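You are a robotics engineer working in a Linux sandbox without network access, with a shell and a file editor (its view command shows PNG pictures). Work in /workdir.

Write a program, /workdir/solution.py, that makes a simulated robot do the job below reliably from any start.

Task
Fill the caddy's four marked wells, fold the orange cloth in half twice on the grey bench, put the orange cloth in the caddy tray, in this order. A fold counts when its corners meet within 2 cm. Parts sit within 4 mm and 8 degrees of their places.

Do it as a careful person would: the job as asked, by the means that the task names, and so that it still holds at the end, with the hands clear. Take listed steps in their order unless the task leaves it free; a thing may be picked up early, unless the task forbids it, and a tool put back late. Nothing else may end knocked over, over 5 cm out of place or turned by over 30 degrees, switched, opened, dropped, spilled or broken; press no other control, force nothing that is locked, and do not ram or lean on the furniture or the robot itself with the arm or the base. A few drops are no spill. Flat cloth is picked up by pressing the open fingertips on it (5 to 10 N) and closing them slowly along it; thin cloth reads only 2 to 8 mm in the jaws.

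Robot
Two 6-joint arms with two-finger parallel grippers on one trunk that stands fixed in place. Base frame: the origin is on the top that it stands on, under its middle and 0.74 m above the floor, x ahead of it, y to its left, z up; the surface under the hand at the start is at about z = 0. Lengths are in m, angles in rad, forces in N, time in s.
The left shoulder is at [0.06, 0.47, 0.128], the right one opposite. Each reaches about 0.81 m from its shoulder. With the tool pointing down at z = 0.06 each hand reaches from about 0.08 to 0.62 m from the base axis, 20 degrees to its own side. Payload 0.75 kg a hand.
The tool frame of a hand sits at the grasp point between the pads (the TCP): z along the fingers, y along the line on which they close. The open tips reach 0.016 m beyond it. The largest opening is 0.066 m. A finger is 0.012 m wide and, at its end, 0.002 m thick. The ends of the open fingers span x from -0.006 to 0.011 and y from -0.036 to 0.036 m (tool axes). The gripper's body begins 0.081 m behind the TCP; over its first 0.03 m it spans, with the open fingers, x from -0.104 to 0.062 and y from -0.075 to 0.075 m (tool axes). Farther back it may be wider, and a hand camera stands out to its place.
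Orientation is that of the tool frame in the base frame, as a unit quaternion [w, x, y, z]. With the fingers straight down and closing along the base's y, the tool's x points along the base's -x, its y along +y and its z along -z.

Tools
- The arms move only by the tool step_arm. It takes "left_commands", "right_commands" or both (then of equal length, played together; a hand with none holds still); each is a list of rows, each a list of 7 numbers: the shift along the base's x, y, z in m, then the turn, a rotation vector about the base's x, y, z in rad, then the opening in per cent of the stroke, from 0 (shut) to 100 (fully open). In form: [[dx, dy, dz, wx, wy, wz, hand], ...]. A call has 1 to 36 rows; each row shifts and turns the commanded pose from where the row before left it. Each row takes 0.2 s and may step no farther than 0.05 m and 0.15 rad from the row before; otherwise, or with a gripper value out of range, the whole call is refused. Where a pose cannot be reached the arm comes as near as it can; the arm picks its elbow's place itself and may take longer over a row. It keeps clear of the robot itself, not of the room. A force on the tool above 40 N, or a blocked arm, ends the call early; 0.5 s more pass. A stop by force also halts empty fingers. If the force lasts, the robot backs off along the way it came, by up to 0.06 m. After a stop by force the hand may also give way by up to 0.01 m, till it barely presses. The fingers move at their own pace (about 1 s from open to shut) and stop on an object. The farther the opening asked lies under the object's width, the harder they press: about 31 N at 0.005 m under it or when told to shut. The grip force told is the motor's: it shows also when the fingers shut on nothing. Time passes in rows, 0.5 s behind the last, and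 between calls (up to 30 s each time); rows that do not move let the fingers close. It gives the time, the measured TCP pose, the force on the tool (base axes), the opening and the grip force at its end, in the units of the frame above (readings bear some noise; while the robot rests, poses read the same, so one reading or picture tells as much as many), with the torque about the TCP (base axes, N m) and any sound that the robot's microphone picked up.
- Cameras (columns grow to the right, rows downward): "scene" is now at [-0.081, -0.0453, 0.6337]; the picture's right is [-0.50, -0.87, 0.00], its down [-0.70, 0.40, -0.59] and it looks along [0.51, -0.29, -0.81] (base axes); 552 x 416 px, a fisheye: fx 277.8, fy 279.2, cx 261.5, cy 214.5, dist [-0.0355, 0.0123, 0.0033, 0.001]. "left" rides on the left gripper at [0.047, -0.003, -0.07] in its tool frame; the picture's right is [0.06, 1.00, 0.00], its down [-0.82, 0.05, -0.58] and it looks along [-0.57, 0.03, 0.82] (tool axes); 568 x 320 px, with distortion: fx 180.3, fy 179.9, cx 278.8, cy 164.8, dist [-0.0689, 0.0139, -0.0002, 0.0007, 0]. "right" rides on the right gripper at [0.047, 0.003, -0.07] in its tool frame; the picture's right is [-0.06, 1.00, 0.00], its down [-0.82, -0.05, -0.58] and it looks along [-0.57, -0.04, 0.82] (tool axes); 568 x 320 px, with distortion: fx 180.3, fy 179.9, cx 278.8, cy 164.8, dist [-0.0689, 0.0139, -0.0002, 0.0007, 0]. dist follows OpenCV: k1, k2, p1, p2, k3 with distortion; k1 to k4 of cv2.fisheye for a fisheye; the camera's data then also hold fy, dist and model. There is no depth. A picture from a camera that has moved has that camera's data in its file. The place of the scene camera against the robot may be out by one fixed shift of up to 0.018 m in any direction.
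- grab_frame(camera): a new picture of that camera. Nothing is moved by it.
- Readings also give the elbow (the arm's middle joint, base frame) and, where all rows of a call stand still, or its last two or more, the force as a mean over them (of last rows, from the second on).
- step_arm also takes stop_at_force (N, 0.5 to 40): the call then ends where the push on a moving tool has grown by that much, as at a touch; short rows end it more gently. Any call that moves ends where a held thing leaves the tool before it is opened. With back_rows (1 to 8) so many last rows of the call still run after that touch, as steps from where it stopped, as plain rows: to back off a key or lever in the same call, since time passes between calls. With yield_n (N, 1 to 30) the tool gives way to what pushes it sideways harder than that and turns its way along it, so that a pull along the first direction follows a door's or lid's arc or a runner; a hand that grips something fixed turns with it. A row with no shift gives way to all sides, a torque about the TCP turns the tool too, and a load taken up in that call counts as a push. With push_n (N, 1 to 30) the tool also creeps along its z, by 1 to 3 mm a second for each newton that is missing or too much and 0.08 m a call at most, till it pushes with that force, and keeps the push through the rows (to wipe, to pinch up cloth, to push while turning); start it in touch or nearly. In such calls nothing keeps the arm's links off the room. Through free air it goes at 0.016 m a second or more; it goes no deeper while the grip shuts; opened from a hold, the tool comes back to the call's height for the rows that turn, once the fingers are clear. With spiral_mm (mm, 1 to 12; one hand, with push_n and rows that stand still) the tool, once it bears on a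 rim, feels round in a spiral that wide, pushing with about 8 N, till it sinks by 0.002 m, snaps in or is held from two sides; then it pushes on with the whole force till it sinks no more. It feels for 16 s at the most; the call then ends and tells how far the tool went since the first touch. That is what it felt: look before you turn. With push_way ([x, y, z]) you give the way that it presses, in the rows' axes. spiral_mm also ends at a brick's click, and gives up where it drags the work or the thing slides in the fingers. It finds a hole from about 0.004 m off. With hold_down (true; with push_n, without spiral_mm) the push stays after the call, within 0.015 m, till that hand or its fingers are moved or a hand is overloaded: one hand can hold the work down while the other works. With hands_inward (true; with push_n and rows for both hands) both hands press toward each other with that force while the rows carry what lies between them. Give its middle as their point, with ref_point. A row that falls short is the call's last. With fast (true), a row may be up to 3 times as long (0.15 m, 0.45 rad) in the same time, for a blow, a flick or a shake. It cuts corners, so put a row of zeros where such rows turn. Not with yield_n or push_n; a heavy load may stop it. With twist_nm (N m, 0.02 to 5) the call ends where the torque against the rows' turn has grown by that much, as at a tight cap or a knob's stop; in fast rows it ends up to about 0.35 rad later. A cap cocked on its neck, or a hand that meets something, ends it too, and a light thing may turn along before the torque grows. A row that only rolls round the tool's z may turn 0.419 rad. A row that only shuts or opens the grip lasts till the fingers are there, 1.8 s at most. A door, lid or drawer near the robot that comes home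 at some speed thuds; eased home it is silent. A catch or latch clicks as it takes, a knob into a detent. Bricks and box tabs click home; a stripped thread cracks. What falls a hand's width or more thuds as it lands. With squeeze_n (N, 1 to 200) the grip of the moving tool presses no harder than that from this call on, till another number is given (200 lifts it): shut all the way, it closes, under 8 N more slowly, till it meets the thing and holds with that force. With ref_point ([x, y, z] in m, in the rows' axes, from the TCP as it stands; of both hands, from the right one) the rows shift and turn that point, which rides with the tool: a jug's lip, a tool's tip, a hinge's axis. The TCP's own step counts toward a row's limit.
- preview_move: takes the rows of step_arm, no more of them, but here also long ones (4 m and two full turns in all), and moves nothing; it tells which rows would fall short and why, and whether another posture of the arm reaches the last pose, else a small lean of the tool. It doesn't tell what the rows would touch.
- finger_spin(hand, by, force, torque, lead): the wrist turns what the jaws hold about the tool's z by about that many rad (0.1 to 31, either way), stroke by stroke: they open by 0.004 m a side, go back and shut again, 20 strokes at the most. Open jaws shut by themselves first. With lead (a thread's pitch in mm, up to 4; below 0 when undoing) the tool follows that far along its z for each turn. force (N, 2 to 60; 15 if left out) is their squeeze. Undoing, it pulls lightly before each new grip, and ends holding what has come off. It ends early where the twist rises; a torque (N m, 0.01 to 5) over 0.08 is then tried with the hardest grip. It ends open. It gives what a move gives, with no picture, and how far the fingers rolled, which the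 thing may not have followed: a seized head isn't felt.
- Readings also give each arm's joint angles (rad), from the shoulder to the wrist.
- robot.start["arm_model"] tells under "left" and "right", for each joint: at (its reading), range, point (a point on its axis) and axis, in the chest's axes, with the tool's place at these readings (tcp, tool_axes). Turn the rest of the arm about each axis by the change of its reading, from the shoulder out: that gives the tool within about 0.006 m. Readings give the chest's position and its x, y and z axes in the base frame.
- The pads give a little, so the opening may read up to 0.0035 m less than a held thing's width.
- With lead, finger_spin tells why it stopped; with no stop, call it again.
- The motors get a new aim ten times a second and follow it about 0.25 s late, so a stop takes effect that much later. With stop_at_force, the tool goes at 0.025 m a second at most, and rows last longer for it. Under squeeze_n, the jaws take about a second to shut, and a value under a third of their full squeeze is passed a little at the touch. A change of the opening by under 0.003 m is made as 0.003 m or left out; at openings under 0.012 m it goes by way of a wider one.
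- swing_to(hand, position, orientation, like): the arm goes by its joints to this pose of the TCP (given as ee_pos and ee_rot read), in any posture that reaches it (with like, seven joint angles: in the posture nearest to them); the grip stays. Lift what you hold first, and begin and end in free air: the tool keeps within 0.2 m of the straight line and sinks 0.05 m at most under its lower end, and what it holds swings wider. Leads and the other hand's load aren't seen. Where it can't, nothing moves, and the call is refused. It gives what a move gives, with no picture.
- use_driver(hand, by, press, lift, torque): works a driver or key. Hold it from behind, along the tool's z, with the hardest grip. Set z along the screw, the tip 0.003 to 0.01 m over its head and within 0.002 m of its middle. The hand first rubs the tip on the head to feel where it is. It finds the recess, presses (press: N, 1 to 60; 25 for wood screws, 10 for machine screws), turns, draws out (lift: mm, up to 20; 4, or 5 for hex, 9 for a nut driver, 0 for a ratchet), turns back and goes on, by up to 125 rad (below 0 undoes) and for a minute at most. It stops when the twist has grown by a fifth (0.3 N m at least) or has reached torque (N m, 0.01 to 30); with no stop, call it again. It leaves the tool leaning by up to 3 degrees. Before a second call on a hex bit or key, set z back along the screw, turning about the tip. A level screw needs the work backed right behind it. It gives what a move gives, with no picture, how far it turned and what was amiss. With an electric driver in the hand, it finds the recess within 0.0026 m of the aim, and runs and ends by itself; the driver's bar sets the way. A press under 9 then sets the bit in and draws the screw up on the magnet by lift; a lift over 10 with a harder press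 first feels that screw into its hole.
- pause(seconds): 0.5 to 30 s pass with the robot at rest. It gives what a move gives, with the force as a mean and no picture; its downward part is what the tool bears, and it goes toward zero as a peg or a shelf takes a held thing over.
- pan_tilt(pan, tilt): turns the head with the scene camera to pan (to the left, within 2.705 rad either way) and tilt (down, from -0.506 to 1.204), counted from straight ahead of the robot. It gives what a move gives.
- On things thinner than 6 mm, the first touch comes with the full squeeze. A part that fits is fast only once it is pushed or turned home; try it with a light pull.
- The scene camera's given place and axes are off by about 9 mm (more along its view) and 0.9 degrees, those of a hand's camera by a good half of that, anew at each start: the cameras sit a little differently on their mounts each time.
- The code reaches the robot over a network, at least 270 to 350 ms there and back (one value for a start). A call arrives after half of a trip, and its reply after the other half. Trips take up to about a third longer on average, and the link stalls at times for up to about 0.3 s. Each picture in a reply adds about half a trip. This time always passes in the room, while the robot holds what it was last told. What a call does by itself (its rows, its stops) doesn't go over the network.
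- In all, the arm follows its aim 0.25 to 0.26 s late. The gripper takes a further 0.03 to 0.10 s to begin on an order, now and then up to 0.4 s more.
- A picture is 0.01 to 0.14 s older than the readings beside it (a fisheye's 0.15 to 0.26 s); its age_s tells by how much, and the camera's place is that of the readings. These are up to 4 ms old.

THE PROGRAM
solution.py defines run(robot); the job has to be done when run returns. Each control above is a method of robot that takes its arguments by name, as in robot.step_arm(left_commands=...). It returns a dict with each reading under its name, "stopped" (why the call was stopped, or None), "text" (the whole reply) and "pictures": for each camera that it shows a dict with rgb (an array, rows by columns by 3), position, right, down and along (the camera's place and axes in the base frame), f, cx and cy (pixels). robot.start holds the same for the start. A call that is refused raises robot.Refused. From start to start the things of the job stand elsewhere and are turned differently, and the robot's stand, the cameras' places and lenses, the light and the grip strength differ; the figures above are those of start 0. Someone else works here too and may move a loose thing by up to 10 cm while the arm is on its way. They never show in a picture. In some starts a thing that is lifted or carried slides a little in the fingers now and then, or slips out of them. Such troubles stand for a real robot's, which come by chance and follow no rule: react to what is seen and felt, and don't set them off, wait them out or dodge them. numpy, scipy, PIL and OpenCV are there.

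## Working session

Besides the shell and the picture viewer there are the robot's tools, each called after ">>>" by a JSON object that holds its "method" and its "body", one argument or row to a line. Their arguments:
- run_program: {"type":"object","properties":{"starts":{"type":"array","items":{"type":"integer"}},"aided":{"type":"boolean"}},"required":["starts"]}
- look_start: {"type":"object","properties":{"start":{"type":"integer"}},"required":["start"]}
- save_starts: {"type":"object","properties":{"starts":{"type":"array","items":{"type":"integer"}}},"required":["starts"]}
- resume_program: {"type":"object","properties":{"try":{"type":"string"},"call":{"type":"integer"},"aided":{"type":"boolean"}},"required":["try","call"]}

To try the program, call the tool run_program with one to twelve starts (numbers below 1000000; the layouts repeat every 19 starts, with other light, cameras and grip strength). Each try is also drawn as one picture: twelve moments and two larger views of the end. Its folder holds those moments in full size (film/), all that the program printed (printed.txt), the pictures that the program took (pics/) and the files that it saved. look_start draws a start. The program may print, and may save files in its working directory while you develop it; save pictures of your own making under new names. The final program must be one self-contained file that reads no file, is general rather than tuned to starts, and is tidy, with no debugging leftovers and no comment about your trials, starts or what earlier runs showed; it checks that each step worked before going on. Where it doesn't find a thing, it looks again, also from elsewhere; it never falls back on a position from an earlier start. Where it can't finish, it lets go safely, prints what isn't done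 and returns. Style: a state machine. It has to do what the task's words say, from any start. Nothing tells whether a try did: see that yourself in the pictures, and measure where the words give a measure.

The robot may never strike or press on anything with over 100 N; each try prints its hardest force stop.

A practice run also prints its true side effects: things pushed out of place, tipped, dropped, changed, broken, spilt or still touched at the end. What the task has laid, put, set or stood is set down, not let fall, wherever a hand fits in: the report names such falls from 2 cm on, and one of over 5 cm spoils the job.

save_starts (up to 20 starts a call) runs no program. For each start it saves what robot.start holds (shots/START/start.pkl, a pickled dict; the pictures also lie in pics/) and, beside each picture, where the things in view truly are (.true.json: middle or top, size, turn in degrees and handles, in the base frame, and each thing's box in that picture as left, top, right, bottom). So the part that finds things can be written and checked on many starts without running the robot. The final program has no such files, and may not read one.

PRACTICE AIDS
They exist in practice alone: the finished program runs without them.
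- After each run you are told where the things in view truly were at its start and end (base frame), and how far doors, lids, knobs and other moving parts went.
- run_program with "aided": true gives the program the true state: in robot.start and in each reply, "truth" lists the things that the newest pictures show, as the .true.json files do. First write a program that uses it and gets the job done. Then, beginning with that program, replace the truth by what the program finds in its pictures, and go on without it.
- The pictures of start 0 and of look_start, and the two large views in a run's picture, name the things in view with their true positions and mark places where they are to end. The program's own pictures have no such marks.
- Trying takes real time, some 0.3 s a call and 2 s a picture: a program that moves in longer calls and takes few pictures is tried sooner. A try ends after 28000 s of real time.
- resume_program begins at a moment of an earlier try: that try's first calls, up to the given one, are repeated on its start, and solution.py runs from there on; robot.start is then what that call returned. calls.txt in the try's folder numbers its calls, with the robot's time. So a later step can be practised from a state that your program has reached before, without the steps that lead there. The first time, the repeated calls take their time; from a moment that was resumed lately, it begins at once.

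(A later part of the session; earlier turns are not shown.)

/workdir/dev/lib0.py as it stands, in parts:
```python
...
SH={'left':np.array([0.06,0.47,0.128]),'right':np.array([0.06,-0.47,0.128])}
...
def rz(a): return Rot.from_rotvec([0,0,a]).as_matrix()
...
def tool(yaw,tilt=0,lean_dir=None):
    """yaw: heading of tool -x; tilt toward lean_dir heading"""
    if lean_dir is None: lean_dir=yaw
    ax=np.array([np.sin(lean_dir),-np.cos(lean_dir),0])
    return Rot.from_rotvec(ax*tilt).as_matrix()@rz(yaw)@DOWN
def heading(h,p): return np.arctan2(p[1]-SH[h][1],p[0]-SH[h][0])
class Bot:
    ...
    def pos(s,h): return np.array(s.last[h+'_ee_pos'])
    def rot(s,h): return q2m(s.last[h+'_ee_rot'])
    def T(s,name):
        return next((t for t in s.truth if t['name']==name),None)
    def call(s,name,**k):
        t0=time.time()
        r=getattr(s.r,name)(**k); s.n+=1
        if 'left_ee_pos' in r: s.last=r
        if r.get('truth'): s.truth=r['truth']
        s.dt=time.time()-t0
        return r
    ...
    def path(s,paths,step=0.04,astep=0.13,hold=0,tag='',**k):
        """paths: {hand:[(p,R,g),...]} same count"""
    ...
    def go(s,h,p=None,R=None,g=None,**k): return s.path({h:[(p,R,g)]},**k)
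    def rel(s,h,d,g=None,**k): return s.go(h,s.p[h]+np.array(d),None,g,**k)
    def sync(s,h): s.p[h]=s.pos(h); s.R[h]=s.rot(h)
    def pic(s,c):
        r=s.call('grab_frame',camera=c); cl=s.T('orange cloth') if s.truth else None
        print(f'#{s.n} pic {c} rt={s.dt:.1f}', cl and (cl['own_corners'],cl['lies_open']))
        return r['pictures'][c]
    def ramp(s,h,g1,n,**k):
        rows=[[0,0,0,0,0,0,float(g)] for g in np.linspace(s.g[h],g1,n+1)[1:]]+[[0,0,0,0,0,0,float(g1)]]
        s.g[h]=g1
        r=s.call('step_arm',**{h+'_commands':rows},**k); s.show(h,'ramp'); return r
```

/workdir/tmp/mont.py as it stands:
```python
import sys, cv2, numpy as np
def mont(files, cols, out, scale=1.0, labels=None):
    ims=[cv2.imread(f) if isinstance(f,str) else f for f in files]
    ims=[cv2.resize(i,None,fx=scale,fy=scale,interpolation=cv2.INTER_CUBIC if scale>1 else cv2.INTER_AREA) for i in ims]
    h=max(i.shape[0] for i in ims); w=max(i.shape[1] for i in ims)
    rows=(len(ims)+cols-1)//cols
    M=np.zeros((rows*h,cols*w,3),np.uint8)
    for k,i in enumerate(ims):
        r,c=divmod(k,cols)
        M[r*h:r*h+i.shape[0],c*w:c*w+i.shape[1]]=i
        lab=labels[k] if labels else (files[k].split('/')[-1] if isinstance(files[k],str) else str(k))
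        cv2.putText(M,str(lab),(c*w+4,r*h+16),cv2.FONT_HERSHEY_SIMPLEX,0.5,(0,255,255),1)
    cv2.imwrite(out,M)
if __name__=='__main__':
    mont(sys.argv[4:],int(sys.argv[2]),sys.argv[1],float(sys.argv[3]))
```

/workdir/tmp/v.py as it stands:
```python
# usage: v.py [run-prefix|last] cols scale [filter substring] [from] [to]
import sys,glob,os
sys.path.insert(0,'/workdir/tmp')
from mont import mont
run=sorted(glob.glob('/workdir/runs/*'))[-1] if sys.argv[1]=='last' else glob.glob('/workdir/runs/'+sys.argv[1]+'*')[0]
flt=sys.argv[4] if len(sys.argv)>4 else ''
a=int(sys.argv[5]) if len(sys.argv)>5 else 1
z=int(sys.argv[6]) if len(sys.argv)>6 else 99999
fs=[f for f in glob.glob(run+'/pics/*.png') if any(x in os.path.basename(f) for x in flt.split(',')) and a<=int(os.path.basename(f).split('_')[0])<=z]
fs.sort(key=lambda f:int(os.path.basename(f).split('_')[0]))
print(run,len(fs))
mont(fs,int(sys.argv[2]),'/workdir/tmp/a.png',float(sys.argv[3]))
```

View /workdir/tmp/a.png

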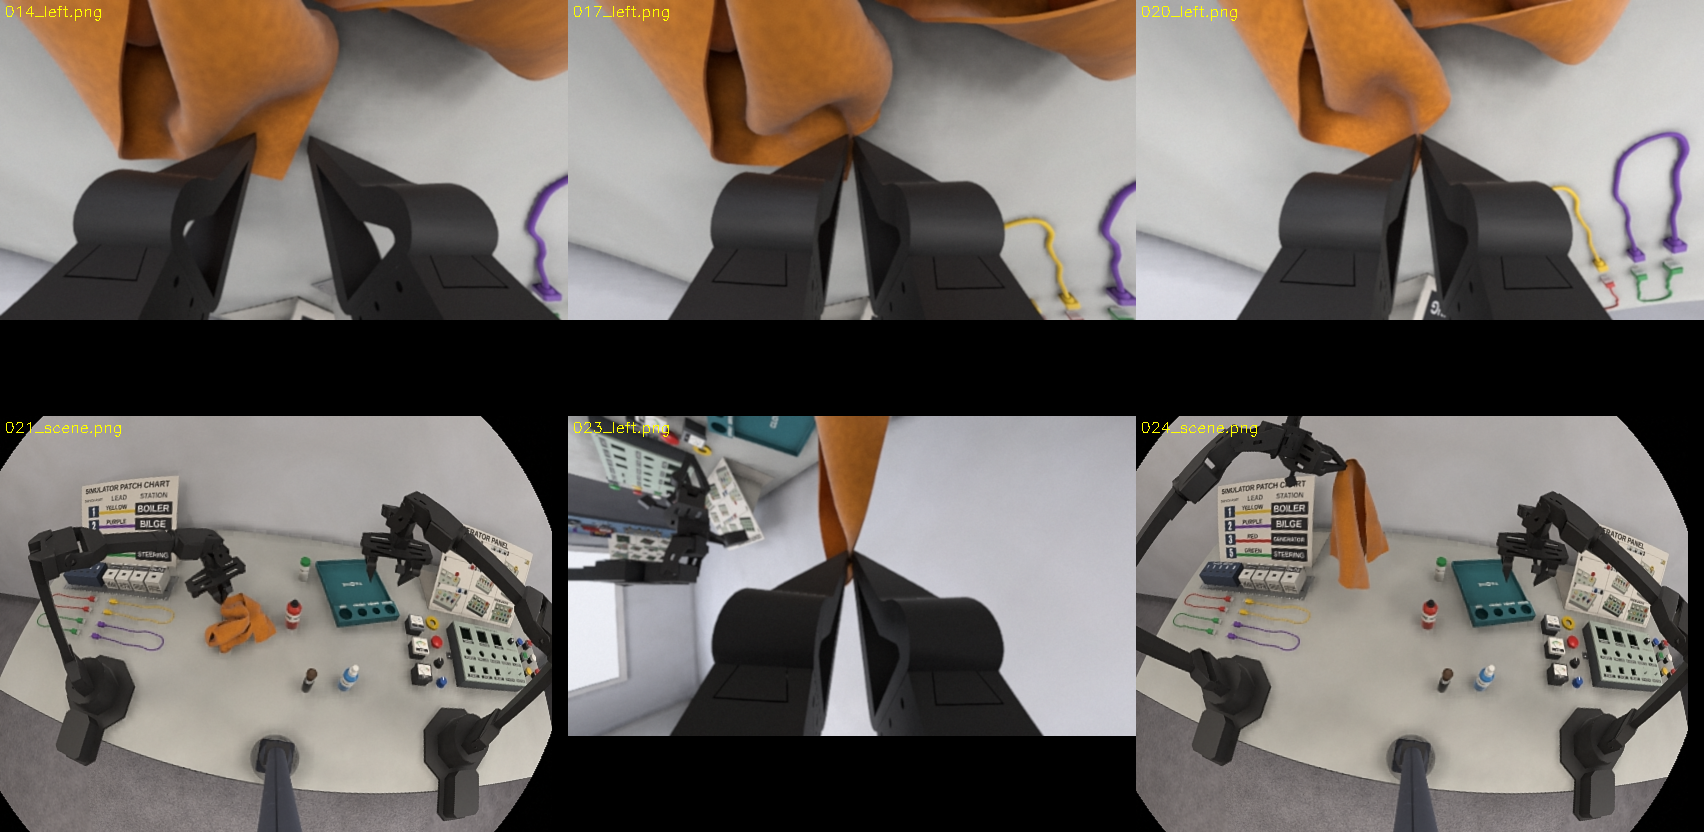

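```bash
cd /workdir; cat >> dev/lib0.py <<'EOF'
def rays(cam,px):
    px=np.asarray(px,float).reshape(-1,1,2)
    K=np.array([[cam['f'],0,cam['cx']],[0,cam['fy'],cam['cy']],[0,0,1.]]); D=np.array(cam['dist'],float)
    u=cv2.fisheye.undistortPoints(px,K,D) if cam['model']=='fisheye' else cv2.undistortPoints(px,K,D)
    u=np.c_[u.reshape(-1,2),np.ones(len(px))]
    return u@np.array([cam['right'],cam['down'],cam['along']])
def proj(cam,P):
    P=np.asarray(P,float); c=(P-cam['position'])@np.array([cam['right'],cam['down'],cam['along']]).T
    k=cam['dist']; z=np.maximum(c[...,2],1e-6); x=c[...,0]/z; y=c[...,1]/z; r2=x*x+y*y
    if cam['model']=='fisheye':
        r=np.sqrt(r2)+1e-12; t=np.arctan(r); s=t*(1+k[0]*t**2+k[1]*t**4+k[2]*t**6+k[3]*t**8)/r; x,y=x*s,y*s
    else:
        s=1+k[0]*r2+k[1]*r2**2+k[4]*r2**3
        x,y=x*s+2*k[2]*x*y+k[3]*(r2+2*x*x),y*s+k[2]*(r2+2*y*y)+2*k[3]*x*y
    return np.stack([cam['f']*x+cam['cx'],cam['fy']*y+cam['cy']],-1)
def plane(cam,px,z=0):
    d=rays(cam,px); o=np.array(cam['position']); return o+d*((z-o[2])/d[:,2])[:,None]
def ik(h,p,R):
    w=np.array(p)-0.2*R[:,2]-SH[h]; hd=np.arctan2(w[1],w[0]); r=np.hypot(w[0],w[1]); d=np.hypot(r,w[2])
    if d>0.6055: return None
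    a=np.arctan2(r,w[2]); up=a-np.arccos((0.3059**2+d*d-0.09)/(2*0.3059*d)); fo=a+np.arccos((0.09+d*d-0.3059**2)/(0.6*d))
    F=rz(hd)@Rot.from_rotvec([0,fo,0]).as_matrix(); M=F.T@R
    q5,q6,q7=Rot.from_matrix(M).as_euler('ZYZ')
    return np.array([hd,up-0.1974,fo-up+0.1974,q5,q6,q7,d])
EOF
cat > dev/e1.py <<'EOF'
def run(robot):
    b=Bot(robot)
    h='left'
    b.p[h]=np.array([0.38,0.2,0.44]); b.R[h]=tool(-0.7,1.0); b.g[h]=0
    print(ik(h,b.pos(h),b.rot(h)),b.last['left_joint angles'])
    P=[]
    for x,z,t in [(0.5,0.42,1.0),(0.5,0.37,0.9),(0.44,0.30,0.7),(0.36,0.21,0.4),(0.26,0.12,0.1),(0.17,0.05,0),(0.13,0.04,0)]:
        p=[x,0.17,z]; P.append((p,tool(-0.4,t,heading(h,p)),0))
    b.path({h:P[:1]},hold=5)
    b.path({h:P[1:]},step=0.025)
    b.pic(h); b.pic('scene')
    b.go('right',[0.36,0.0,0.22],tool(0.9,0.2))
    b.pic('right')
    b.go(h,g=50)
    b.go(h,[0.15,0.17,0.12])
    b.go(h,[0.33,0.17,0.20],tool(0))
    b.pic(h)
EOF
cat dev/lib0.py dev/e1.py > solution.py; tail -3 runs/005_start3/calls.txt
```

```text
18 25.0 s step_arm
19 25.4 s grab_frame
20 25.8 s grab_frame
```

>>> {"method": "resume_program", "body": {
  "try": "005_start3",
  "call": 18,
  "aided": true
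}}

```text
start 3: the program ran to its end; ended at 43 s after 10 calls; force stops 0; side effects: none; picture: runs/006_start3/film.png
truly, at the start (base frame, m): teal caddy middle [0.516, -0.179, 0.014], turned 108.0 degrees; small spray bottle middle [0.201, -0.143, 0.05], turned -166.0 degrees; lens brush middle [0.18, -0.049, 0.048], turned 2.0 degrees; swab tube middle [0.533, -0.012, 0.04], turned 11.0 degrees; air duster can middle [0.358, 0.005, 0.05], turned -92.0 degrees; orange cloth middle [0.323, 0.14, 0.02], its own corners [[0.249, 0.206, 0.016], [0.293, 0.138, 0.003], [0.28, 0.088, 0.001], [0.392, 0.219, 0.001]], 27% lying open; grey bench top [0.341, -0.025, 0.0], turned -90.0 degrees; caddy tray top [0.542, -0.171, 0.004], turned 108.0 degrees; grey panel meter middle [0.406, -0.36, 0.021], turned -90.0 degrees; white panel meter middle [0.326, -0.36, 0.021], turned -90.0 degrees; black panel meter middle [0.246, -0.36, 0.021], turned -90.0 degrees; red mushroom head middle [0.364, -0.438, 0.013], turned -90.0 degrees; black pointer knob middle [0.298, -0.438, 0.01], turned -90.0 degrees; yellow stop collar middle [0.441, -0.443, 0.005], turned -90.0 degrees; blue pointer knob middle [0.237, -0.438, 0.01], turned -90.0 degrees; yellow patch lead middle [0.325, 0.434, 0.003]
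truly, at the end (base frame, m): teal caddy middle [0.516, -0.179, 0.014], turned 108.0 degrees; small spray bottle middle [0.201, -0.143, 0.05], turned -166.0 degrees; lens brush middle [0.18, -0.049, 0.048], turned 2.0 degrees; swab tube middle [0.533, -0.012, 0.04], turned 11.0 degrees; air duster can middle [0.358, 0.005, 0.05], turned -92.0 degrees; orange cloth middle [0.271, 0.173, 0.009], its own corners [[0.187, 0.21, 0.001], [0.44, 0.177, 0.005], [0.358, 0.1, 0.013], [0.102, 0.147, 0.007]], 43% lying open; grey bench top [0.341, -0.025, 0.0], turned -90.0 degrees; caddy tray top [0.542, -0.171, 0.004], turned 108.0 degrees; yellow patch lead middle [0.325, 0.434, 0.003]; purple patch lead middle [0.237, 0.434, 0.003]; white panel meter middle [0.326, -0.36, 0.021], turned -90.0 degrees; grey panel meter middle [0.406, -0.36, 0.021], turned -90.0 degrees; black panel meter middle [0.246, -0.36, 0.021], turned -90.0 degrees; yellow network plug middle [0.305, 0.57, 0.007], turned 0.0 degrees; yellow network plug middle [0.347, 0.57, 0.007], turned 0.0 degrees; purple network plug middle [0.259, 0.57, 0.007], turned 0.0 degrees
[-0.7111 -0.2824  1.5006  0.037   0.961  -0.028   0.4818] [0.712, -0.279, 0.0, 1.497, -0.037, 0.962, 0.028]
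#1 t=27.6 rt=6.5  left pos[0.4989 0.1702 0.4065] err[ -1.1   0.2 -13.5] rot[1.4 0.8 0.4] F[-7.7, 5.4, -8.9] gap 0.0019 17.1 stop=None
#2 t=33.3 rt=15.7  left pos[0.1285 0.1724 0.0369] err[-1.5  2.4 -3.1] rot[ 1.1 -0.3 -0.3] F[0.2, -0.5, 4.2] gap 0.0019 17.8 stop=None
#3 pic left rt=2.7 ([[0.187, 0.21, 0.001], [0.44, 0.177, 0.005], [0.358, 0.1, 0.013], [0.141, 0.165, 0.034]], 0.42)
#4 pic scene rt=3.0 ([[0.187, 0.21, 0.001], [0.44, 0.177, 0.005], [0.358, 0.1, 0.013], [0.141, 0.165, 0.034]], 0.42)
#5 t=36.9 rt=6.7  right pos[ 0.3608 -0.0012  0.2177] err[ 0.8 -1.2 -2.3] rot[-0.   0.8 -0.3] F[-8.6, -13.4, -6.4] gap 0.0659 0.0 stop=None
#6 pic right rt=1.9 ([[0.187, 0.21, 0.001], [0.44, 0.177, 0.005], [0.358, 0.1, 0.013], [0.141, 0.166, 0.034]], 0.42)
#7 t=38.9 rt=4.3  left pos[0.1284 0.1731 0.0357] err[-1.6  3.1 -4.3] rot[ 1.1 -0.3  0.1] F[-0.1, -1.2, 2.6] gap 0.033 0.0 stop=None
#8 t=40.4 rt=3.5  left pos[0.147  0.176  0.1067] err[ -3.    6.  -13.3] rot[ 2.6 -0.1  0.1] F[0.3, 0.4, -5.7] gap 0.033 0.0 stop=None
#9 t=42.3 rt=2.5  left pos[0.3249 0.1754 0.1904] err[-5.1  5.4 -9.6] rot[ 1.7  0.6 -0.1] F[-5.9, 6.7, -3.6] gap 0.033 0.1 stop=None
#10 pic left rt=1.6 ([[0.187, 0.21, 0.001], [0.44, 0.177, 0.005], [0.358, 0.1, 0.013], [0.102, 0.147, 0.007]], 0.43)
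```

```bash
cd /workdir; python3 tmp/v.py last 2 1.4
```

```text
/workdir/runs/006_start3 4
```

View /workdir/tmp/a.png

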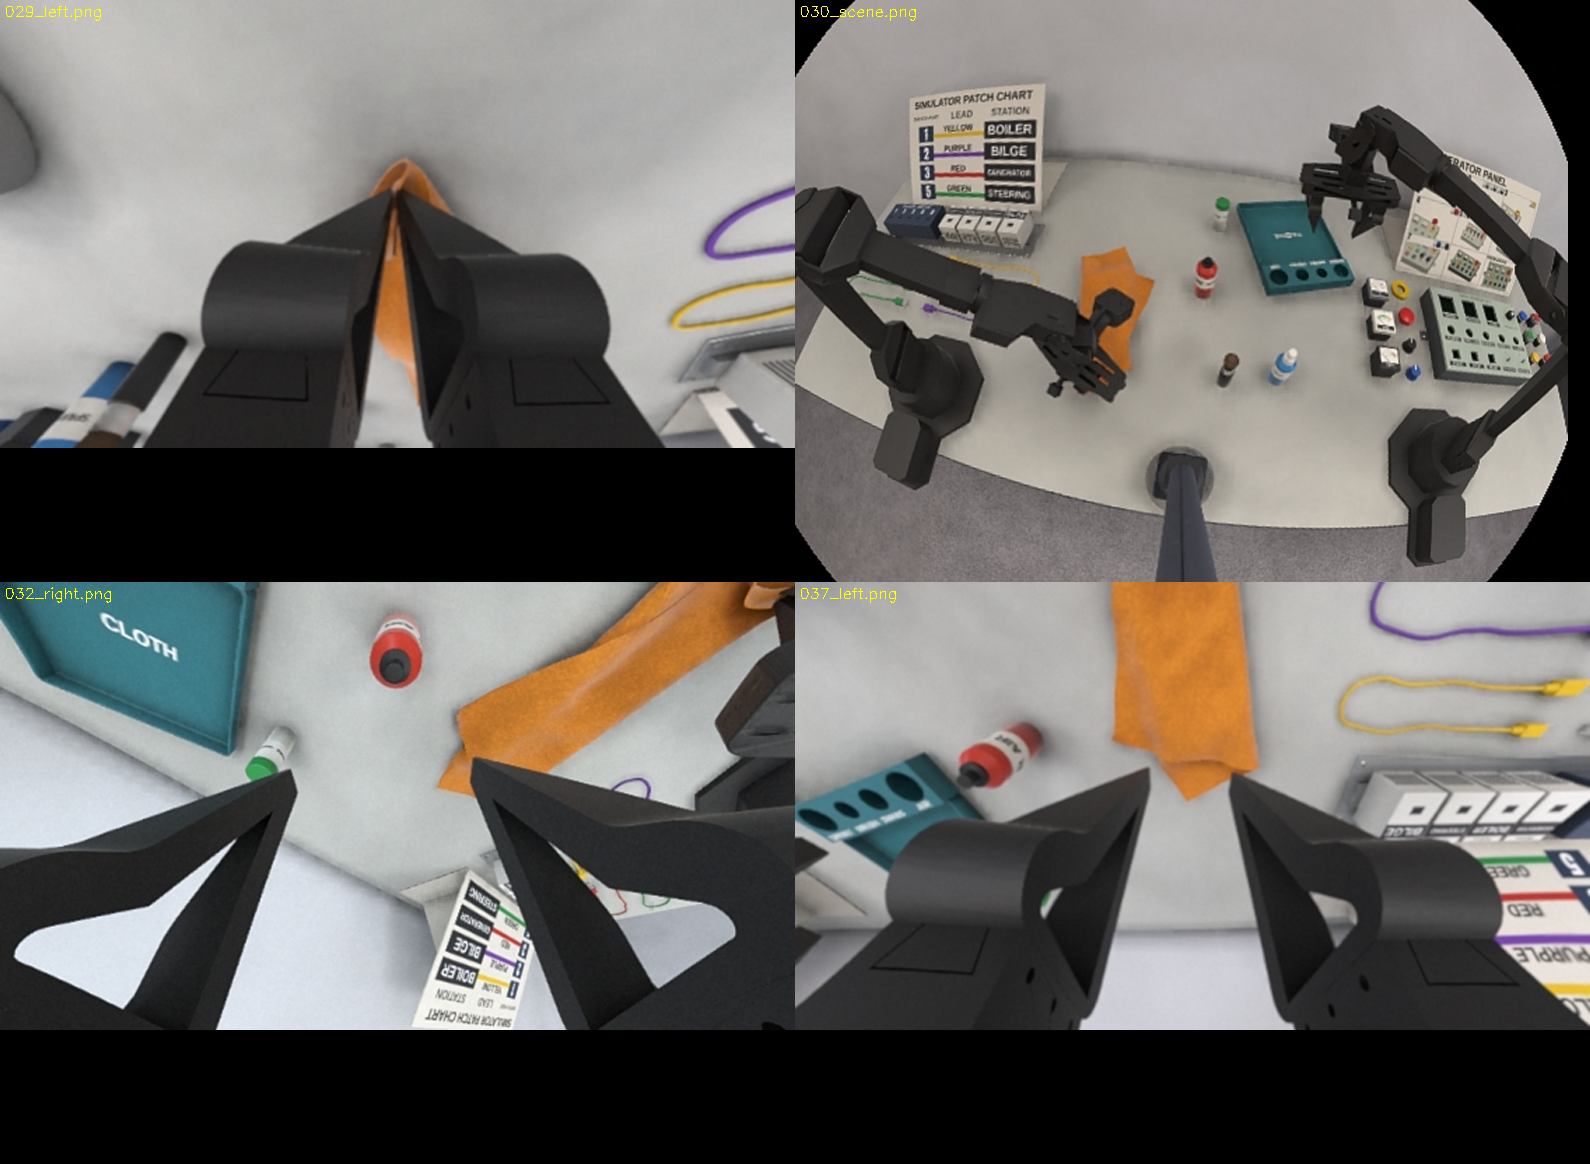

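```bash
cd /workdir; cat >> dev/lib0.py <<'EOF'
def wrap(a): return (a+np.pi)%(2*np.pi)-np.pi
def pose_at(h,p,yaw,dmax=0.575):
    hd=heading(h,p)
    for t in np.arange(0,1.3,0.05):
        R=tool(yaw,t,hd); q=ik(h,p,R)
        if q is not None and q[6]<dmax: return R
    return R
def pinch(b,h,pt,yaw,g=45,force=7,pics=False):
    R=pose_at(h,[pt[0],pt[1],0.016],yaw)
    tcp=np.array([pt[0],pt[1],0.0])-0.016*R[:,2]-0.0025*R[:,0]
    b.go(h,tcp+[0,0,0.08],R,g)
    b.go(h,tcp+[0,0,0.03]); 
    if pics: b.pic(h)
    e=tcp-b.pos(h)
    b.rel(h,e+[0,0,-0.001])
    k=dict(push_n=force,push_way=[0,0,-1])
    b.go(h,hold=4,**k)
    if pics: b.pic(h)
    b.ramp(h,0,7,**k)
    b.sync(h); b.p[h][2]-=0.008; b.R[h]=R
    if pics: b.pic(h)
    return b.last[h+'_finger_gap']
EOF
cat > dev/e1.py <<'EOF'
def run(robot):
    b=Bot(robot)
    print('wall',time.time())
    b.call('pan_tilt',pan=0.1,tilt=1.0)
    h='left'
    b.go('right',[0.3,-0.35,0.25])
    b.pic('scene')
    C=np.array(b.T('orange cloth')['own_corners']); cen=np.array(b.T('orange cloth')['centre'])
    y0=b.T('grey bench')['top'][1]+0.2
    c=C[3]; d=cen-c; d[2]=0; d/=np.linalg.norm(d)
    yaw=np.arctan2(d[1],d[0])+np.pi
    b.go(h,[b.p[h][0],b.p[h][1],0.22])
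    b.go(h,[c[0],c[1],0.2],tool(wrap(yaw)))
    if pinch(b,h,c+d*0.024,wrap(yaw),pics=True)<0.0005: return
    b.rel(h,[0,0,0.1])
    p=[0.25,y0+0.1,0.44]
    b.go(h,p,tool(heading(h,p),0.8))
    p=[0.06,y0+0.08,0.42]
    b.go(h,p,tool(heading(h,p),0.8),hold=6)
    b.pic('scene')
    P=[]
    for x,y,z,t in [(0.06,0.08,0.36,0.8),(0.16,0.06,0.32,0.7),(0.28,0.03,0.22,0.6),(0.40,0,0.10,0.5),(0.47,0,0.05,0.4),(0.53,0,0.04,0.4)]:
        p=[x,y0+y,z]; P.append((p,tool(heading(h,p),t),0))
    b.path({h:P},step=0.035)
    b.pic('scene')
    b.go('right',[0.28,y0-0.05,0.2],tool(0.9,0.3))
    b.pic('right')
    print('wall',time.time())
EOF
cat dev/lib0.py dev/e1.py > solution.py
```

```text
(no output)
```

>>> {"method": "run_program", "body": {
  "starts": [15,18,9,1],
  "aided": true
}}

```text
start 15: the program ran to its end; ended at 40 s after 21 calls; force stops 0; side effects: kit cloth is still touched; picture: runs/007_start15/film.png
truly, at the start (base frame, m): teal caddy middle [0.395, -0.271, 0.014], turned -77.0 degrees; small spray bottle middle [0.394, -0.099, 0.05], turned 68.0 degrees; lens brush middle [0.18, -0.262, 0.048], turned 64.0 degrees; swab tube middle [0.214, -0.124, 0.04], turned 91.0 degrees; air duster can middle [0.206, -0.189, 0.05], turned 176.0 degrees; orange cloth middle [0.371, 0.09, 0.018], its own corners [[0.28, 0.131, 0.017], [0.322, 0.093, 0.001], [0.361, 0.042, 0.017], [0.425, 0.198, 0.001]], 32% lying open; grey bench top [0.341, -0.125, 0.0], turned -90.0 degrees; caddy tray top [0.368, -0.277, 0.004], turned -77.0 degrees; yellow network plug middle [0.347, 0.469, 0.007], turned 0.0 degrees; yellow network plug middle [0.305, 0.469, 0.007], turned 0.0 degrees; red network plug middle [0.347, 0.551, 0.007], turned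 -180.0 degrees; patch chart middle [0.615, 0.51, 0.133], turned -90.0 degrees; red network plug middle [0.305, 0.551, 0.007], turned -180.0 degrees; white panel meter middle [0.326, -0.46, 0.021], turned -90.0 degrees; purple network plug middle [0.259, 0.469, 0.007], turned 0.0 degrees; black panel meter middle [0.246, -0.46, 0.021], turned -90.0 degrees
truly, at the end (base frame, m): teal caddy middle [0.395, -0.271, 0.014], turned -77.0 degrees; small spray bottle middle [0.394, -0.099, 0.05], turned 68.0 degrees; lens brush middle [0.18, -0.262, 0.048], turned 64.0 degrees; swab tube middle [0.214, -0.124, 0.04], turned 91.0 degrees; air duster can middle [0.206, -0.189, 0.05], turned 176.0 degrees; orange cloth middle [0.367, 0.076, 0.015], its own corners [[0.398, 0.159, 0.001], [0.194, 0.065, 0.015], [0.406, 0.054, 0.005], [0.534, 0.076, 0.045]], 53% lying open; grey bench top [0.341, -0.125, 0.0], turned -90.0 degrees; caddy tray top [0.368, -0.277, 0.004], turned -77.0 degrees; yellow patch lead middle [0.326, 0.334, 0.003]; purple patch lead middle [0.238, 0.334, 0.003]; yellow network plug middle [0.347, 0.469, 0.007], turned 0.0 degrees; patch chart middle [0.615, 0.51, 0.133], turned -90.0 degrees; yellow network plug middle [0.305, 0.469, 0.007], turned 0.0 degrees
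#3 pic scene rt=2.3 ([[0.28, 0.131, 0.017], [0.322, 0.093, 0.001], [0.361, 0.042, 0.017], [0.425, 0.198, 0.001]], 0.32)
#4 t=4.3 rt=1.2  left pos[0.3962 0.4709 0.2208] err[0.  0.2 0.8] rot[0.1 0.1 0.1] F[6.5, -0.5, 2.2] gap 0.0659 0.1 stop=None
#5 t=7.0 rt=2.3  left pos[0.4233 0.2    0.1984] err[-1.7  2.  -1.6] rot[ 1.3  0.4 -0.5] F[-8.9, 6.3, -3.8] gap 0.0659 0.2 stop=None
#6 t=8.6 rt=1.5  left pos[0.4149 0.18   0.0991] err[-0.4849  1.2302  3.1   ] rot[1.2 0.2 0.1] F[1.0, -1.3, 4.0] gap 0.0301 0.0 stop=None
#7 t=9.8 rt=1.9  left pos[0.4149 0.1801 0.0497] err[-0.4849  1.3302  3.7   ] rot[ 1.2  0.2 -0.1] F[1.8, -0.7, 3.6] gap 0.0301 0.0 stop=None
#8 pic left rt=1.6 ([[0.28, 0.131, 0.017], [0.322, 0.093, 0.001], [0.361, 0.042, 0.017], [0.425, 0.198, 0.001]], 0.32)
#9 t=11.4 rt=1.7  left pos[0.415  0.1789 0.0166] err[-0.8698  1.4604  5.3   ] rot[1.1 0.2 0.1] F[1.0, -0.3, 5.9] gap 0.0299 0.0 stop=None
#10 t=13.2 rt=4.5  left pos[0.4163 0.1777 0.0162] err[0.4302 0.2604 4.9   ] rot[ 0.8 -0.3  0.1] F[1.8, -1.3, 13.0] gap 0.0296 0.1 stop=None
#11 pic left rt=1.9 ([[0.28, 0.131, 0.017], [0.322, 0.093, 0.001], [0.361, 0.042, 0.017], [0.427, 0.196, 0.001]], 0.32)
#12 t=21.4 rt=22.2 ramp left pos[0.418  0.1768 0.0163] err[ 2.1302 -0.6396  5.    ] rot[ 0.3 -1.   0.2] F[0.7, 0.4, 10.4] gap 0.0018 14.9 stop=None
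#13 pic left rt=2.9 ([[0.278, 0.128, 0.017], [0.322, 0.093, 0.001], [0.372, 0.042, 0.025], [0.421, 0.189, 0.016]], 0.31)
#14 t=23.5 rt=5.9  left pos[0.4123 0.1819 0.0945] err[ -5.7   5.1 -13.8] rot[2.5 1.4 0.4] F[1.8, -1.2, -6.1] gap 0.0018 14.6 stop=None
#15 t=27.7 rt=12.4  left pos[0.2503 0.1716 0.4327] err[ 0.3 -3.4 -7.3] rot[1.  0.5 0.1] F[-0.7, -2.3, -3.9] gap 0.0018 14.3 stop=None
#16 t=30.8 rt=8.5  left pos[0.0571 0.1542 0.4186] err[-2.9 -0.8 -1.4] rot[0.2 0.2 0.1] F[1.6, -5.6, 6.4] gap 0.0018 14.4 stop=None
#17 pic scene rt=2.5 ([[0.114, 0.076, 0.188], [0.017, 0.186, 0.067], [0.04, 0.044, 0.181], [0.05, 0.145, 0.431]], 0.16)
#18 t=36.4 rt=11.9  left pos[0.5223 0.0793 0.036 ] err[-7.7  4.3 -4. ] rot[ 0.3  0.1 -0.1] F[-9.4, 7.8, 0.0] gap 0.0016 14.2 stop=None
#19 pic scene rt=3.4 ([[0.398, 0.159, 0.001], [0.194, 0.065, 0.015], [0.406, 0.054, 0.005], [0.534, 0.076, 0.045]], 0.53)
#20 t=39.8 rt=7.9  right pos[0.2782 0.0233 0.1954] err[-1.8 -1.7 -4.6] rot[-0.2  0.7 -0.2] F[-4.8, -12.8, -5.1] gap 0.0659 0.0 stop=None
#21 pic right rt=2.1 ([[0.398, 0.159, 0.001], [0.194, 0.065, 0.015], [0.406, 0.054, 0.005], [0.534, 0.076, 0.045]], 0.53)
wall 1798314645.2738187

start 18: the program ran to its end; ended at 36 s after 21 calls; force stops 0; side effects: kit cloth is still touched; picture: runs/007_start18/film.png
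truly, at the start (base frame, m): teal caddy middle [0.418, -0.303, 0.014], turned -83.0 degrees; small spray bottle middle [0.182, -0.139, 0.05], turned -121.0 degrees; lens brush middle [0.274, -0.12, 0.048], turned -148.0 degrees; swab tube middle [0.417, -0.109, 0.04], turned 39.0 degrees; air duster can middle [0.213, -0.027, 0.05], turned -125.0 degrees; orange cloth middle [0.394, 0.078, 0.018], its own corners [[0.297, 0.093, 0.021], [0.359, 0.062, 0.003], [0.386, 0.014, 0.01], [0.4, 0.172, 0.001]], 29% lying open; grey bench top [0.341, -0.125, 0.0], turned -90.0 degrees; caddy tray top [0.39, -0.306, 0.004], turned -83.0 degrees; white panel meter middle [0.326, -0.46, 0.021], turned -90.0 degrees; grey panel meter middle [0.406, -0.46, 0.021], turned -90.0 degrees; black panel meter middle [0.246, -0.46, 0.021], turned -90.0 degrees; yellow patch lead middle [0.326, 0.334, 0.003]; purple patch lead middle [0.238, 0.334, 0.003]; red mushroom head middle [0.364, -0.538, 0.013], turned -90.0 degrees; black pointer knob middle [0.298, -0.538, 0.01], turned -90.0 degrees; blue pointer knob middle [0.237, -0.538, 0.01], turned -90.0 degrees
truly, at the end (base frame, m): teal caddy middle [0.418, -0.303, 0.014], turned -83.0 degrees; small spray bottle middle [0.182, -0.139, 0.05], turned -121.0 degrees; lens brush middle [0.274, -0.12, 0.048], turned -148.0 degrees; swab tube middle [0.417, -0.109, 0.04], turned 39.0 degrees; air duster can middle [0.213, -0.027, 0.05], turned -125.0 degrees; orange cloth middle [0.365, 0.092, 0.013], its own corners [[0.363, 0.143, 0.001], [0.187, 0.066, 0.009], [0.388, 0.028, 0.001], [0.539, 0.072, 0.035]], 47% lying open; grey bench top [0.341, -0.125, 0.0], turned -90.0 degrees; caddy tray top [0.39, -0.306, 0.004], turned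 -83.0 degrees; yellow patch lead middle [0.326, 0.334, 0.003]; purple patch lead middle [0.238, 0.334, 0.003]; yellow network plug middle [0.347, 0.47, 0.007], turned 0.0 degrees; patch chart middle [0.615, 0.51, 0.133], turned -90.0 degrees; yellow network plug middle [0.305, 0.47, 0.007], turned 0.0 degrees
=2.1 ([[0.297, 0.093, 0.021], [0.359, 0.062, 0.003], [0.386, 0.014, 0.01], [0.4, 0.172, 0.001]], 0.29)
#4 t=4.4 rt=1.6  left pos[0.2869 0.019  0.2225] err[-0.6  0.8  2.5] rot[-0.3 -0.1 -0.1] F[-8.1, 16.8, -8.1] gap 0.066 0.1 stop=None
#5 t=7.6 rt=4.0  left pos[0.401  0.1714 0.1956] err[ 1.  -0.6 -4.4] rot[ 1.8  0.3 -0.5] F[11.2, -9.1, 4.0] gap 0.066 0.2 stop=None
#6 t=9.0 rt=1.9  left pos[0.3984 0.152  0.1049] err[-0.2304  1.4563  8.9   ] rot[ 0.6 -0.8 -0.1] F[1.7, -1.8, 4.4] gap 0.0299 0.1 stop=None
#7 t=10.2 rt=2.0  left pos[0.3992 0.1514 0.0547] err[0.5696 0.8563 8.7   ] rot[ 0.6 -0.8 -0.2] F[1.4, -1.1, 3.7] gap 0.0299 0.1 stop=None
#8 pic left rt=1.6 ([[0.297, 0.093, 0.021], [0.359, 0.062, 0.003], [0.386, 0.014, 0.01], [0.4, 0.172, 0.001]], 0.29)
#9 t=11.7 rt=1.8  left pos[0.3995 0.1508 0.017 ] err[ 1.4391  1.1127 10.7   ] rot[ 0.4 -1.1 -0.1] F[2.6, -1.9, 8.7] gap 0.0297 0.0 stop=None
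#10 t=13.5 rt=3.9  left pos[0.3998 0.1505 0.0169] err[ 1.7391  0.8127 10.6   ] rot[ 0.3 -1.3  0.1] F[3.2, -1.7, 9.7] gap 0.0297 0.1 stop=None
#11 pic left rt=1.8 ([[0.297, 0.093, 0.021], [0.359, 0.062, 0.003], [0.386, 0.014, 0.01], [0.402, 0.171, 0.001]], 0.29)
#12 t=17.2 rt=7.7 ramp left pos[0.4011 0.1509 0.0169] err[ 3.0391  1.2127 10.6   ] rot[ 0.4 -1.6  0.2] F[-0.5, 2.2, 8.2] gap 0.0015 27.6 stop=None
#13 pic left rt=2.4 ([[0.297, 0.093, 0.021], [0.359, 0.062, 0.003], [0.391, 0.014, 0.009], [0.401, 0.169, 0.015]], 0.28)
#14 t=19.1 rt=4.4  left pos[0.3967 0.1525 0.095 ] err[ -4.4   1.6 -13.9] rot[2.5 0.5 0. ] F[-0.3, 0.5, -5.5] gap 0.0015 28.4 stop=None
#15 t=24.0 rt=14.1  left pos[0.2492 0.1694 0.4348] err[-0.8 -5.6 -5.2] rot[ 0.4  1.1 -0.8] F[0.0, -0.2, -5.6] gap 0.0015 28.1 stop=None
#16 t=27.0 rt=8.8  left pos[0.057  0.1518 0.4199] err[-3.  -3.2 -0.1] rot[ 0.7  0.7 -0.6] F[-0.6, -5.0, 7.4] gap 0.0015 27.9 stop=None
#17 pic scene rt=2.5 ([[0.131, 0.155, 0.174], [0.026, 0.15, 0.045], [0.025, 0.111, 0.159], [0.055, 0.138, 0.426]], 0.14)
#18 t=32.6 rt=14.5  left pos[0.5222 0.0802 0.035 ] err[-7.8  5.2 -5. ] rot[-0.2  1.2 -0.6] F[-11.9, 9.6, -0.1] gap 0.0015 28.0 stop=None
#19 pic scene rt=3.3 ([[0.363, 0.143, 0.001], [0.187, 0.066, 0.009], [0.388, 0.028, 0.001], [0.538, 0.072, 0.035]], 0.47)
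#20 t=35.9 rt=7.0  right pos[0.2776 0.0207 0.1961] err[-2.4 -4.3 -3.9] rot[-0.3  0.6  0.1] F[-5.2, -12.3, -4.7] gap 0.066 0.1 stop=None
#21 pic right rt=1.8 ([[0.363, 0.143, 0.001], [0.187, 0.066, 0.009], [0.388, 0.028, 0.001], [0.539, 0.072, 0.035]], 0.47)
wall 1798314634.2517655

start 9: the program ran to its end; ended at 35 s after 21 calls; force stops 0; side effects: kit cloth is still touched; picture: runs/007_start9/film.png
truly, at the start (base frame, m): teal caddy middle [0.327, -0.187, 0.014], turned -86.0 degrees; small spray bottle middle [0.492, -0.134, 0.05], turned 58.0 degrees; lens brush middle [0.098, -0.083, 0.048], turned -86.0 degrees; swab tube middle [0.178, 0.065, 0.04], turned 120.0 degrees; air duster can middle [0.498, -0.023, 0.05], turned -6.0 degrees; orange cloth middle [0.371, 0.208, 0.02], its own corners [[0.322, 0.284, 0.006], [0.36, 0.205, 0.001], [0.314, 0.182, 0.006], [0.446, 0.281, 0.001]], 24% lying open; grey bench top [0.341, -0.025, 0.0], turned -90.0 degrees; caddy tray top [0.299, -0.188, 0.004], turned -86.0 degrees; white panel meter middle [0.326, -0.36, 0.021], turned -90.0 degrees; black panel meter middle [0.246, -0.36, 0.021], turned -90.0 degrees; grey panel meter middle [0.406, -0.36, 0.021], turned -90.0 degrees; red mushroom head middle [0.364, -0.438, 0.013], turned -90.0 degrees; black pointer knob middle [0.298, -0.438, 0.01], turned -90.0 degrees; blue pointer knob middle [0.237, -0.438, 0.01], turned -90.0 degrees; yellow stop collar middle [0.441, -0.443, 0.005], turned -90.0 degrees; yellow patch lead middle [0.326, 0.434, 0.003]
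truly, at the end (base frame, m): teal caddy middle [0.327, -0.187, 0.014], turned -86.0 degrees; small spray bottle middle [0.492, -0.134, 0.05], turned 58.0 degrees; lens brush middle [0.098, -0.083, 0.048], turned -86.0 degrees; swab tube middle [0.178, 0.065, 0.04], turned 120.0 degrees; air duster can middle [0.498, -0.023, 0.05], turned -6.0 degrees; orange cloth middle [0.377, 0.199, 0.015], its own corners [[0.405, 0.199, 0.001], [0.213, 0.229, 0.006], [0.416, 0.163, 0.001], [0.54, 0.161, 0.036]], 42% lying open; grey bench top [0.341, -0.025, 0.0], turned -90.0 degrees; caddy tray top [0.299, -0.188, 0.004], turned -86.0 degrees; yellow patch lead middle [0.326, 0.434, 0.003]; purple patch lead middle [0.238, 0.434, 0.003]; yellow network plug middle [0.347, 0.569, 0.007], turned 0.0 degrees; patch chart middle [0.615, 0.61, 0.133], turned -90.0 degrees; yellow network plug middle [0.305, 0.569, 0.007], turned 0.0 degrees
 pic scene rt=2.2 ([[0.322, 0.284, 0.006], [0.36, 0.205, 0.001], [0.314, 0.182, 0.006], [0.446, 0.281, 0.001]], 0.24)
#4 t=4.9 rt=1.7  left pos[0.3364 0.1074 0.2145] err[ 0.9 -0.8 -5.5] rot[0.6 0.6 0.1] F[9.1, -12.8, 3.2] gap 0.066 0.0 stop=None
#5 t=6.9 rt=2.2  left pos[0.4446 0.2815 0.1987] err[-1.4  0.5 -1.3] rot[ 0.5  0.3 -0.2] F[2.6, -1.6, 0.7] gap 0.066 0.0 stop=None
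#6 t=8.4 rt=2.1  left pos[0.4301 0.268  0.1033] err[-0.4932  1.996   7.3   ] rot[-0.1 -0.8  0.3] F[1.2, 0.0, 3.4] gap 0.03 0.0 stop=None
#7 t=9.6 rt=1.3  left pos[0.4296 0.2677 0.0534] err[-0.9932  1.696   7.4   ] rot[-0.2 -0.8  0.3] F[1.9, -0.6, 3.6] gap 0.03 0.0 stop=None
#8 pic left rt=2.0 ([[0.322, 0.284, 0.006], [0.36, 0.205, 0.001], [0.314, 0.182, 0.006], [0.446, 0.281, 0.001]], 0.24)
#9 t=11.1 rt=1.8  left pos[0.4288 0.2664 0.0163] err[-2.7863  2.092   8.7   ] rot[-0.1 -0.9  0.3] F[1.2, 0.4, 6.0] gap 0.03 0.0 stop=None
#10 t=12.9 rt=6.4  left pos[0.4303 0.2652 0.016 ] err[-1.2863  0.892   8.4   ] rot[-0.3 -1.4  0.3] F[0.5, 0.4, 11.6] gap 0.0297 0.1 stop=None
#11 pic left rt=1.9 ([[0.321, 0.283, 0.006], [0.36, 0.205, 0.001], [0.314, 0.183, 0.007], [0.446, 0.28, 0.003]], 0.24)
#12 t=16.6 rt=10.3 ramp left pos[0.4306 0.2645 0.0167] err[-0.9863  0.192   9.1   ] rot[-0.5 -1.5  0.3] F[-0.1, -0.5, 10.3] gap 0.0022 25.6 stop=None
#13 pic left rt=3.1 ([[0.321, 0.284, 0.006], [0.36, 0.205, 0.001], [0.314, 0.182, 0.007], [0.441, 0.28, 0.011]], 0.23)
#14 t=18.4 rt=5.2  left pos[0.4247 0.268  0.0986] err[ -5.9   3.5 -10.1] rot[0.7 0.8 0.3] F[1.7, -1.1, -4.9] gap 0.002 25.8 stop=None
#15 t=22.0 rt=11.5  left pos[0.2506 0.2735 0.4386] err[ 0.6 -1.5 -1.4] rot[-0.   1.1 -0.3] F[-0.4, -0.2, -5.0] gap 0.002 26.5 stop=None
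#16 t=25.2 rt=10.5  left pos[0.0587 0.2559 0.4256] err[-1.3  0.9  5.6] rot[-0.2  0.8 -0.5] F[1.8, -1.2, -0.9] gap 0.002 25.4 stop=None
#17 pic scene rt=2.7 ([[0.069, 0.188, 0.196], [0.062, 0.313, 0.07], [0.074, 0.185, 0.17], [0.051, 0.234, 0.435]], 0.15)
#18 t=30.7 rt=16.6  left pos[0.5229 0.1794 0.0397] err[-7.1  4.4 -0.3] rot[-0.4  0.8 -0.7] F[-8.0, 4.3, 0.5] gap 0.002 26.1 stop=None
#19 pic scene rt=3.3 ([[0.404, 0.198, 0.001], [0.213, 0.23, 0.006], [0.416, 0.163, 0.001], [0.54, 0.161, 0.036]], 0.43)
#20 t=34.4 rt=10.1  right pos[0.2801 0.0815 0.201 ] err[  0.1 -43.5   1. ] rot[-0.8  2.2 -4.7] F[-2.8, -7.4, -1.0] gap 0.066 0.1 stop=None
#21 pic right rt=2.0 ([[0.405, 0.199, 0.001], [0.213, 0.229, 0.006], [0.416, 0.163, 0.001], [0.54, 0.161, 0.036]], 0.42)
wall 1798314645.699008

start 1: the program ran to its end; ended at 42 s after 21 calls; force stops 1, the hardest at 40 N; side effects: none; picture: runs/007_start1/film.png
truly, at the start (base frame, m): teal caddy middle [0.331, -0.209, 0.014], turned -90.0 degrees; small spray bottle middle [0.506, -0.073, 0.05], turned 97.0 degrees; lens brush middle [0.165, 0.079, 0.048], turned -91.0 degrees; swab tube middle [0.363, 0.021, 0.04], turned -113.0 degrees; air duster can middle [0.18, -0.006, 0.05], turned 16.0 degrees; orange cloth middle [0.342, 0.165, 0.018], its own corners [[0.298, 0.245, 0.008], [0.333, 0.169, 0.001], [0.292, 0.124, 0.022], [0.395, 0.254, 0.001]], 27% lying open; grey bench top [0.341, -0.025, 0.0], turned -90.0 degrees; caddy tray top [0.303, -0.209, 0.004], turned -90.0 degrees; white panel meter middle [0.326, -0.36, 0.021], turned -90.0 degrees; black panel meter middle [0.246, -0.36, 0.021], turned -90.0 degrees; grey panel meter middle [0.406, -0.36, 0.021], turned -90.0 degrees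; red mushroom head middle [0.364, -0.438, 0.013], turned -90.0 degrees; black pointer knob middle [0.298, -0.438, 0.01], turned -90.0 degrees; blue pointer knob middle [0.237, -0.438, 0.01], turned -90.0 degrees; yellow stop collar middle [0.441, -0.443, 0.005], turned -90.0 degrees; yellow patch lead middle [0.326, 0.434, 0.003]
truly, at the end (base frame, m): teal caddy middle [0.331, -0.209, 0.014], turned -90.0 degrees; small spray bottle middle [0.506, -0.073, 0.05], turned 97.0 degrees; lens brush middle [0.165, 0.079, 0.048], turned -91.0 degrees; swab tube middle [0.363, 0.021, 0.04], turned -113.0 degrees; air duster can middle [0.18, -0.006, 0.05], turned 16.0 degrees; orange cloth middle [0.343, 0.167, 0.017], its own corners [[0.297, 0.246, 0.008], [0.333, 0.169, 0.001], [0.294, 0.123, 0.024], [0.393, 0.262, 0.001]], 28% lying open; grey bench top [0.341, -0.025, 0.0], turned -90.0 degrees; caddy tray top [0.303, -0.209, 0.004], turned -90.0 degrees; yellow patch lead middle [0.326, 0.434, 0.003]; purple patch lead middle [0.238, 0.434, 0.003]; yellow network plug middle [0.347, 0.569, 0.007], turned 0.0 degrees; yellow network plug middle [0.305, 0.569, 0.007], turned 0.0 degrees; purple network plug middle [0.259, 0.569, 0.007], turned 0.0 degrees
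t=3.1  left pos[0.3958 0.2525 0.1974] err[ 0.8 -1.5 -2.6] rot[ 1.1  0.4 -0.4] F[11.3, -6.5, 2.8] gap 0.066 0.1 stop=None
#6 t=9.5 rt=1.8  left pos[0.384  0.2373 0.1034] err[0.0006 1.7726 7.4   ] rot[ 0.4 -0.7  0.1] F[0.7, 0.0, 4.1] gap 0.0299 0.1 stop=None
#7 t=10.8 rt=2.3  left pos[0.3846 0.2369 0.0539] err[0.6006 1.3726 7.9   ] rot[ 0.4 -0.9  0.1] F[1.0, -0.4, 4.0] gap 0.0299 0.0 stop=None
#8 pic left rt=1.6 ([[0.298, 0.245, 0.008], [0.333, 0.169, 0.001], [0.292, 0.124, 0.022], [0.395, 0.254, 0.001]], 0.27)
#9 t=12.4 rt=1.7  left pos[0.3839 0.2352 0.0167] err[0.5011 1.0452 9.6   ] rot[ 0.2 -0.8  0.1] F[0.7, 0.2, 7.7] gap 0.0298 0.0 stop=None
#10 t=14.3 rt=4.6  left pos[0.3846 0.2346 0.0166] err[1.2011 0.4452 9.5   ] rot[ 0.1 -1.   0.1] F[0.7, 0.3, 10.2] gap 0.0296 0.0 stop=None
#11 pic left rt=2.1 ([[0.298, 0.245, 0.008], [0.333, 0.169, 0.001], [0.292, 0.124, 0.022], [0.396, 0.254, 0.001]], 0.27)
#12 t=22.5 rt=22.1 ramp left pos[0.3853 0.2335 0.0165] err[ 1.9011 -0.6548  9.4   ] rot[-0.3 -1.3  0.4] F[4.1, -2.7, 10.8] gap 0.0027 5.9 stop=None
#13 pic left rt=3.2 ([[0.298, 0.245, 0.008], [0.333, 0.169, 0.001], [0.294, 0.122, 0.023], [0.384, 0.258, 0.006]], 0.26)
#14 t=24.9 rt=4.5  left pos[0.38   0.2378 0.0745] err[ -5.3   4.3 -34. ] rot[1.4 0.4 0.5] F[1.9, -1.1, 0.6] gap 0.0007 0.0 stop=stopped in row 3 (left hand): the held thing left the tool; the commanded pose is now the measured one
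#15 t=29.0 rt=4.0  left pos[0.2468 0.2754 0.4035] err[ -3.2   0.4 -36.5] rot[0.4 0.5 0.6] F[-0.8, -1.2, -5.6] gap 0.0007 0.1 stop=None
#16 t=32.3 rt=4.1  left pos[0.0563 0.2578 0.3897] err[ -3.7   2.8 -30.3] rot[0.  0.3 0.6] F[1.9, -1.8, 5.0] gap 0.0007 0.1 stop=None
#17 pic scene rt=2.6 ([[0.298, 0.246, 0.008], [0.333, 0.169, 0.001], [0.294, 0.122, 0.022], [0.382, 0.264, 0.001]], 0.27)
#18 t=37.9 rt=7.7  left pos[0.4599 0.1779 0.0191] err[-70.1   2.9 -20.9] rot[-0.4  0.4 -3.1] F[7.4, -4.8, 2.2] gap 0.0005 0.1 stop=stopped in row 21 (left hand): the force on the tool passed its limit at 40 N (the readings are from after the stop); the commanded pose is now the measured one
#19 pic scene rt=3.9 ([[0.297, 0.246, 0.008], [0.333, 0.169, 0.001], [0.294, 0.123, 0.024], [0.393, 0.262, 0.001]], 0.28)
#20 t=41.7 rt=3.4  right pos[0.2827 0.0786 0.2015] err[  2.7 -46.4   1.5] rot[-1.   2.6 -5.2] F[-2.8, -8.4, -2.2] gap 0.066 0.1 stop=None
#21 pic right rt=1.5 ([[0.297, 0.246, 0.008], [0.333, 0.169, 0.001], [0.294, 0.123, 0.024], [0.393, 0.262, 0.001]], 0.28)
wall 1798314627.0702863
```

```bash
cd /workdir; grep wall runs/*/printed.txt; python3 tmp/mont.py tmp/a.png 4 0.8 $(for d in $(ls -d runs/* | tail -4); do ls $d/pics/*_left.png | tail -2 | head -1;  ls $d/pics/*_scene.png | tail -2; ls $d/pics/*_right.png | tail -1; done)
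```

```text
runs/007_start1/printed.txt:wall 1798314544.7533052
runs/007_start1/printed.txt:wall 1798314627.0702863
runs/007_start15/printed.txt:wall 1798314544.0708826
runs/007_start15/printed.txt:wall 1798314645.2738187
runs/007_start18/printed.txt:wall 1798314544.4550495
runs/007_start18/printed.txt:wall 1798314634.2517655
runs/007_start9/printed.txt:wall 1798314544.8628232
runs/007_start9/printed.txt:wall 1798314645.699008
```

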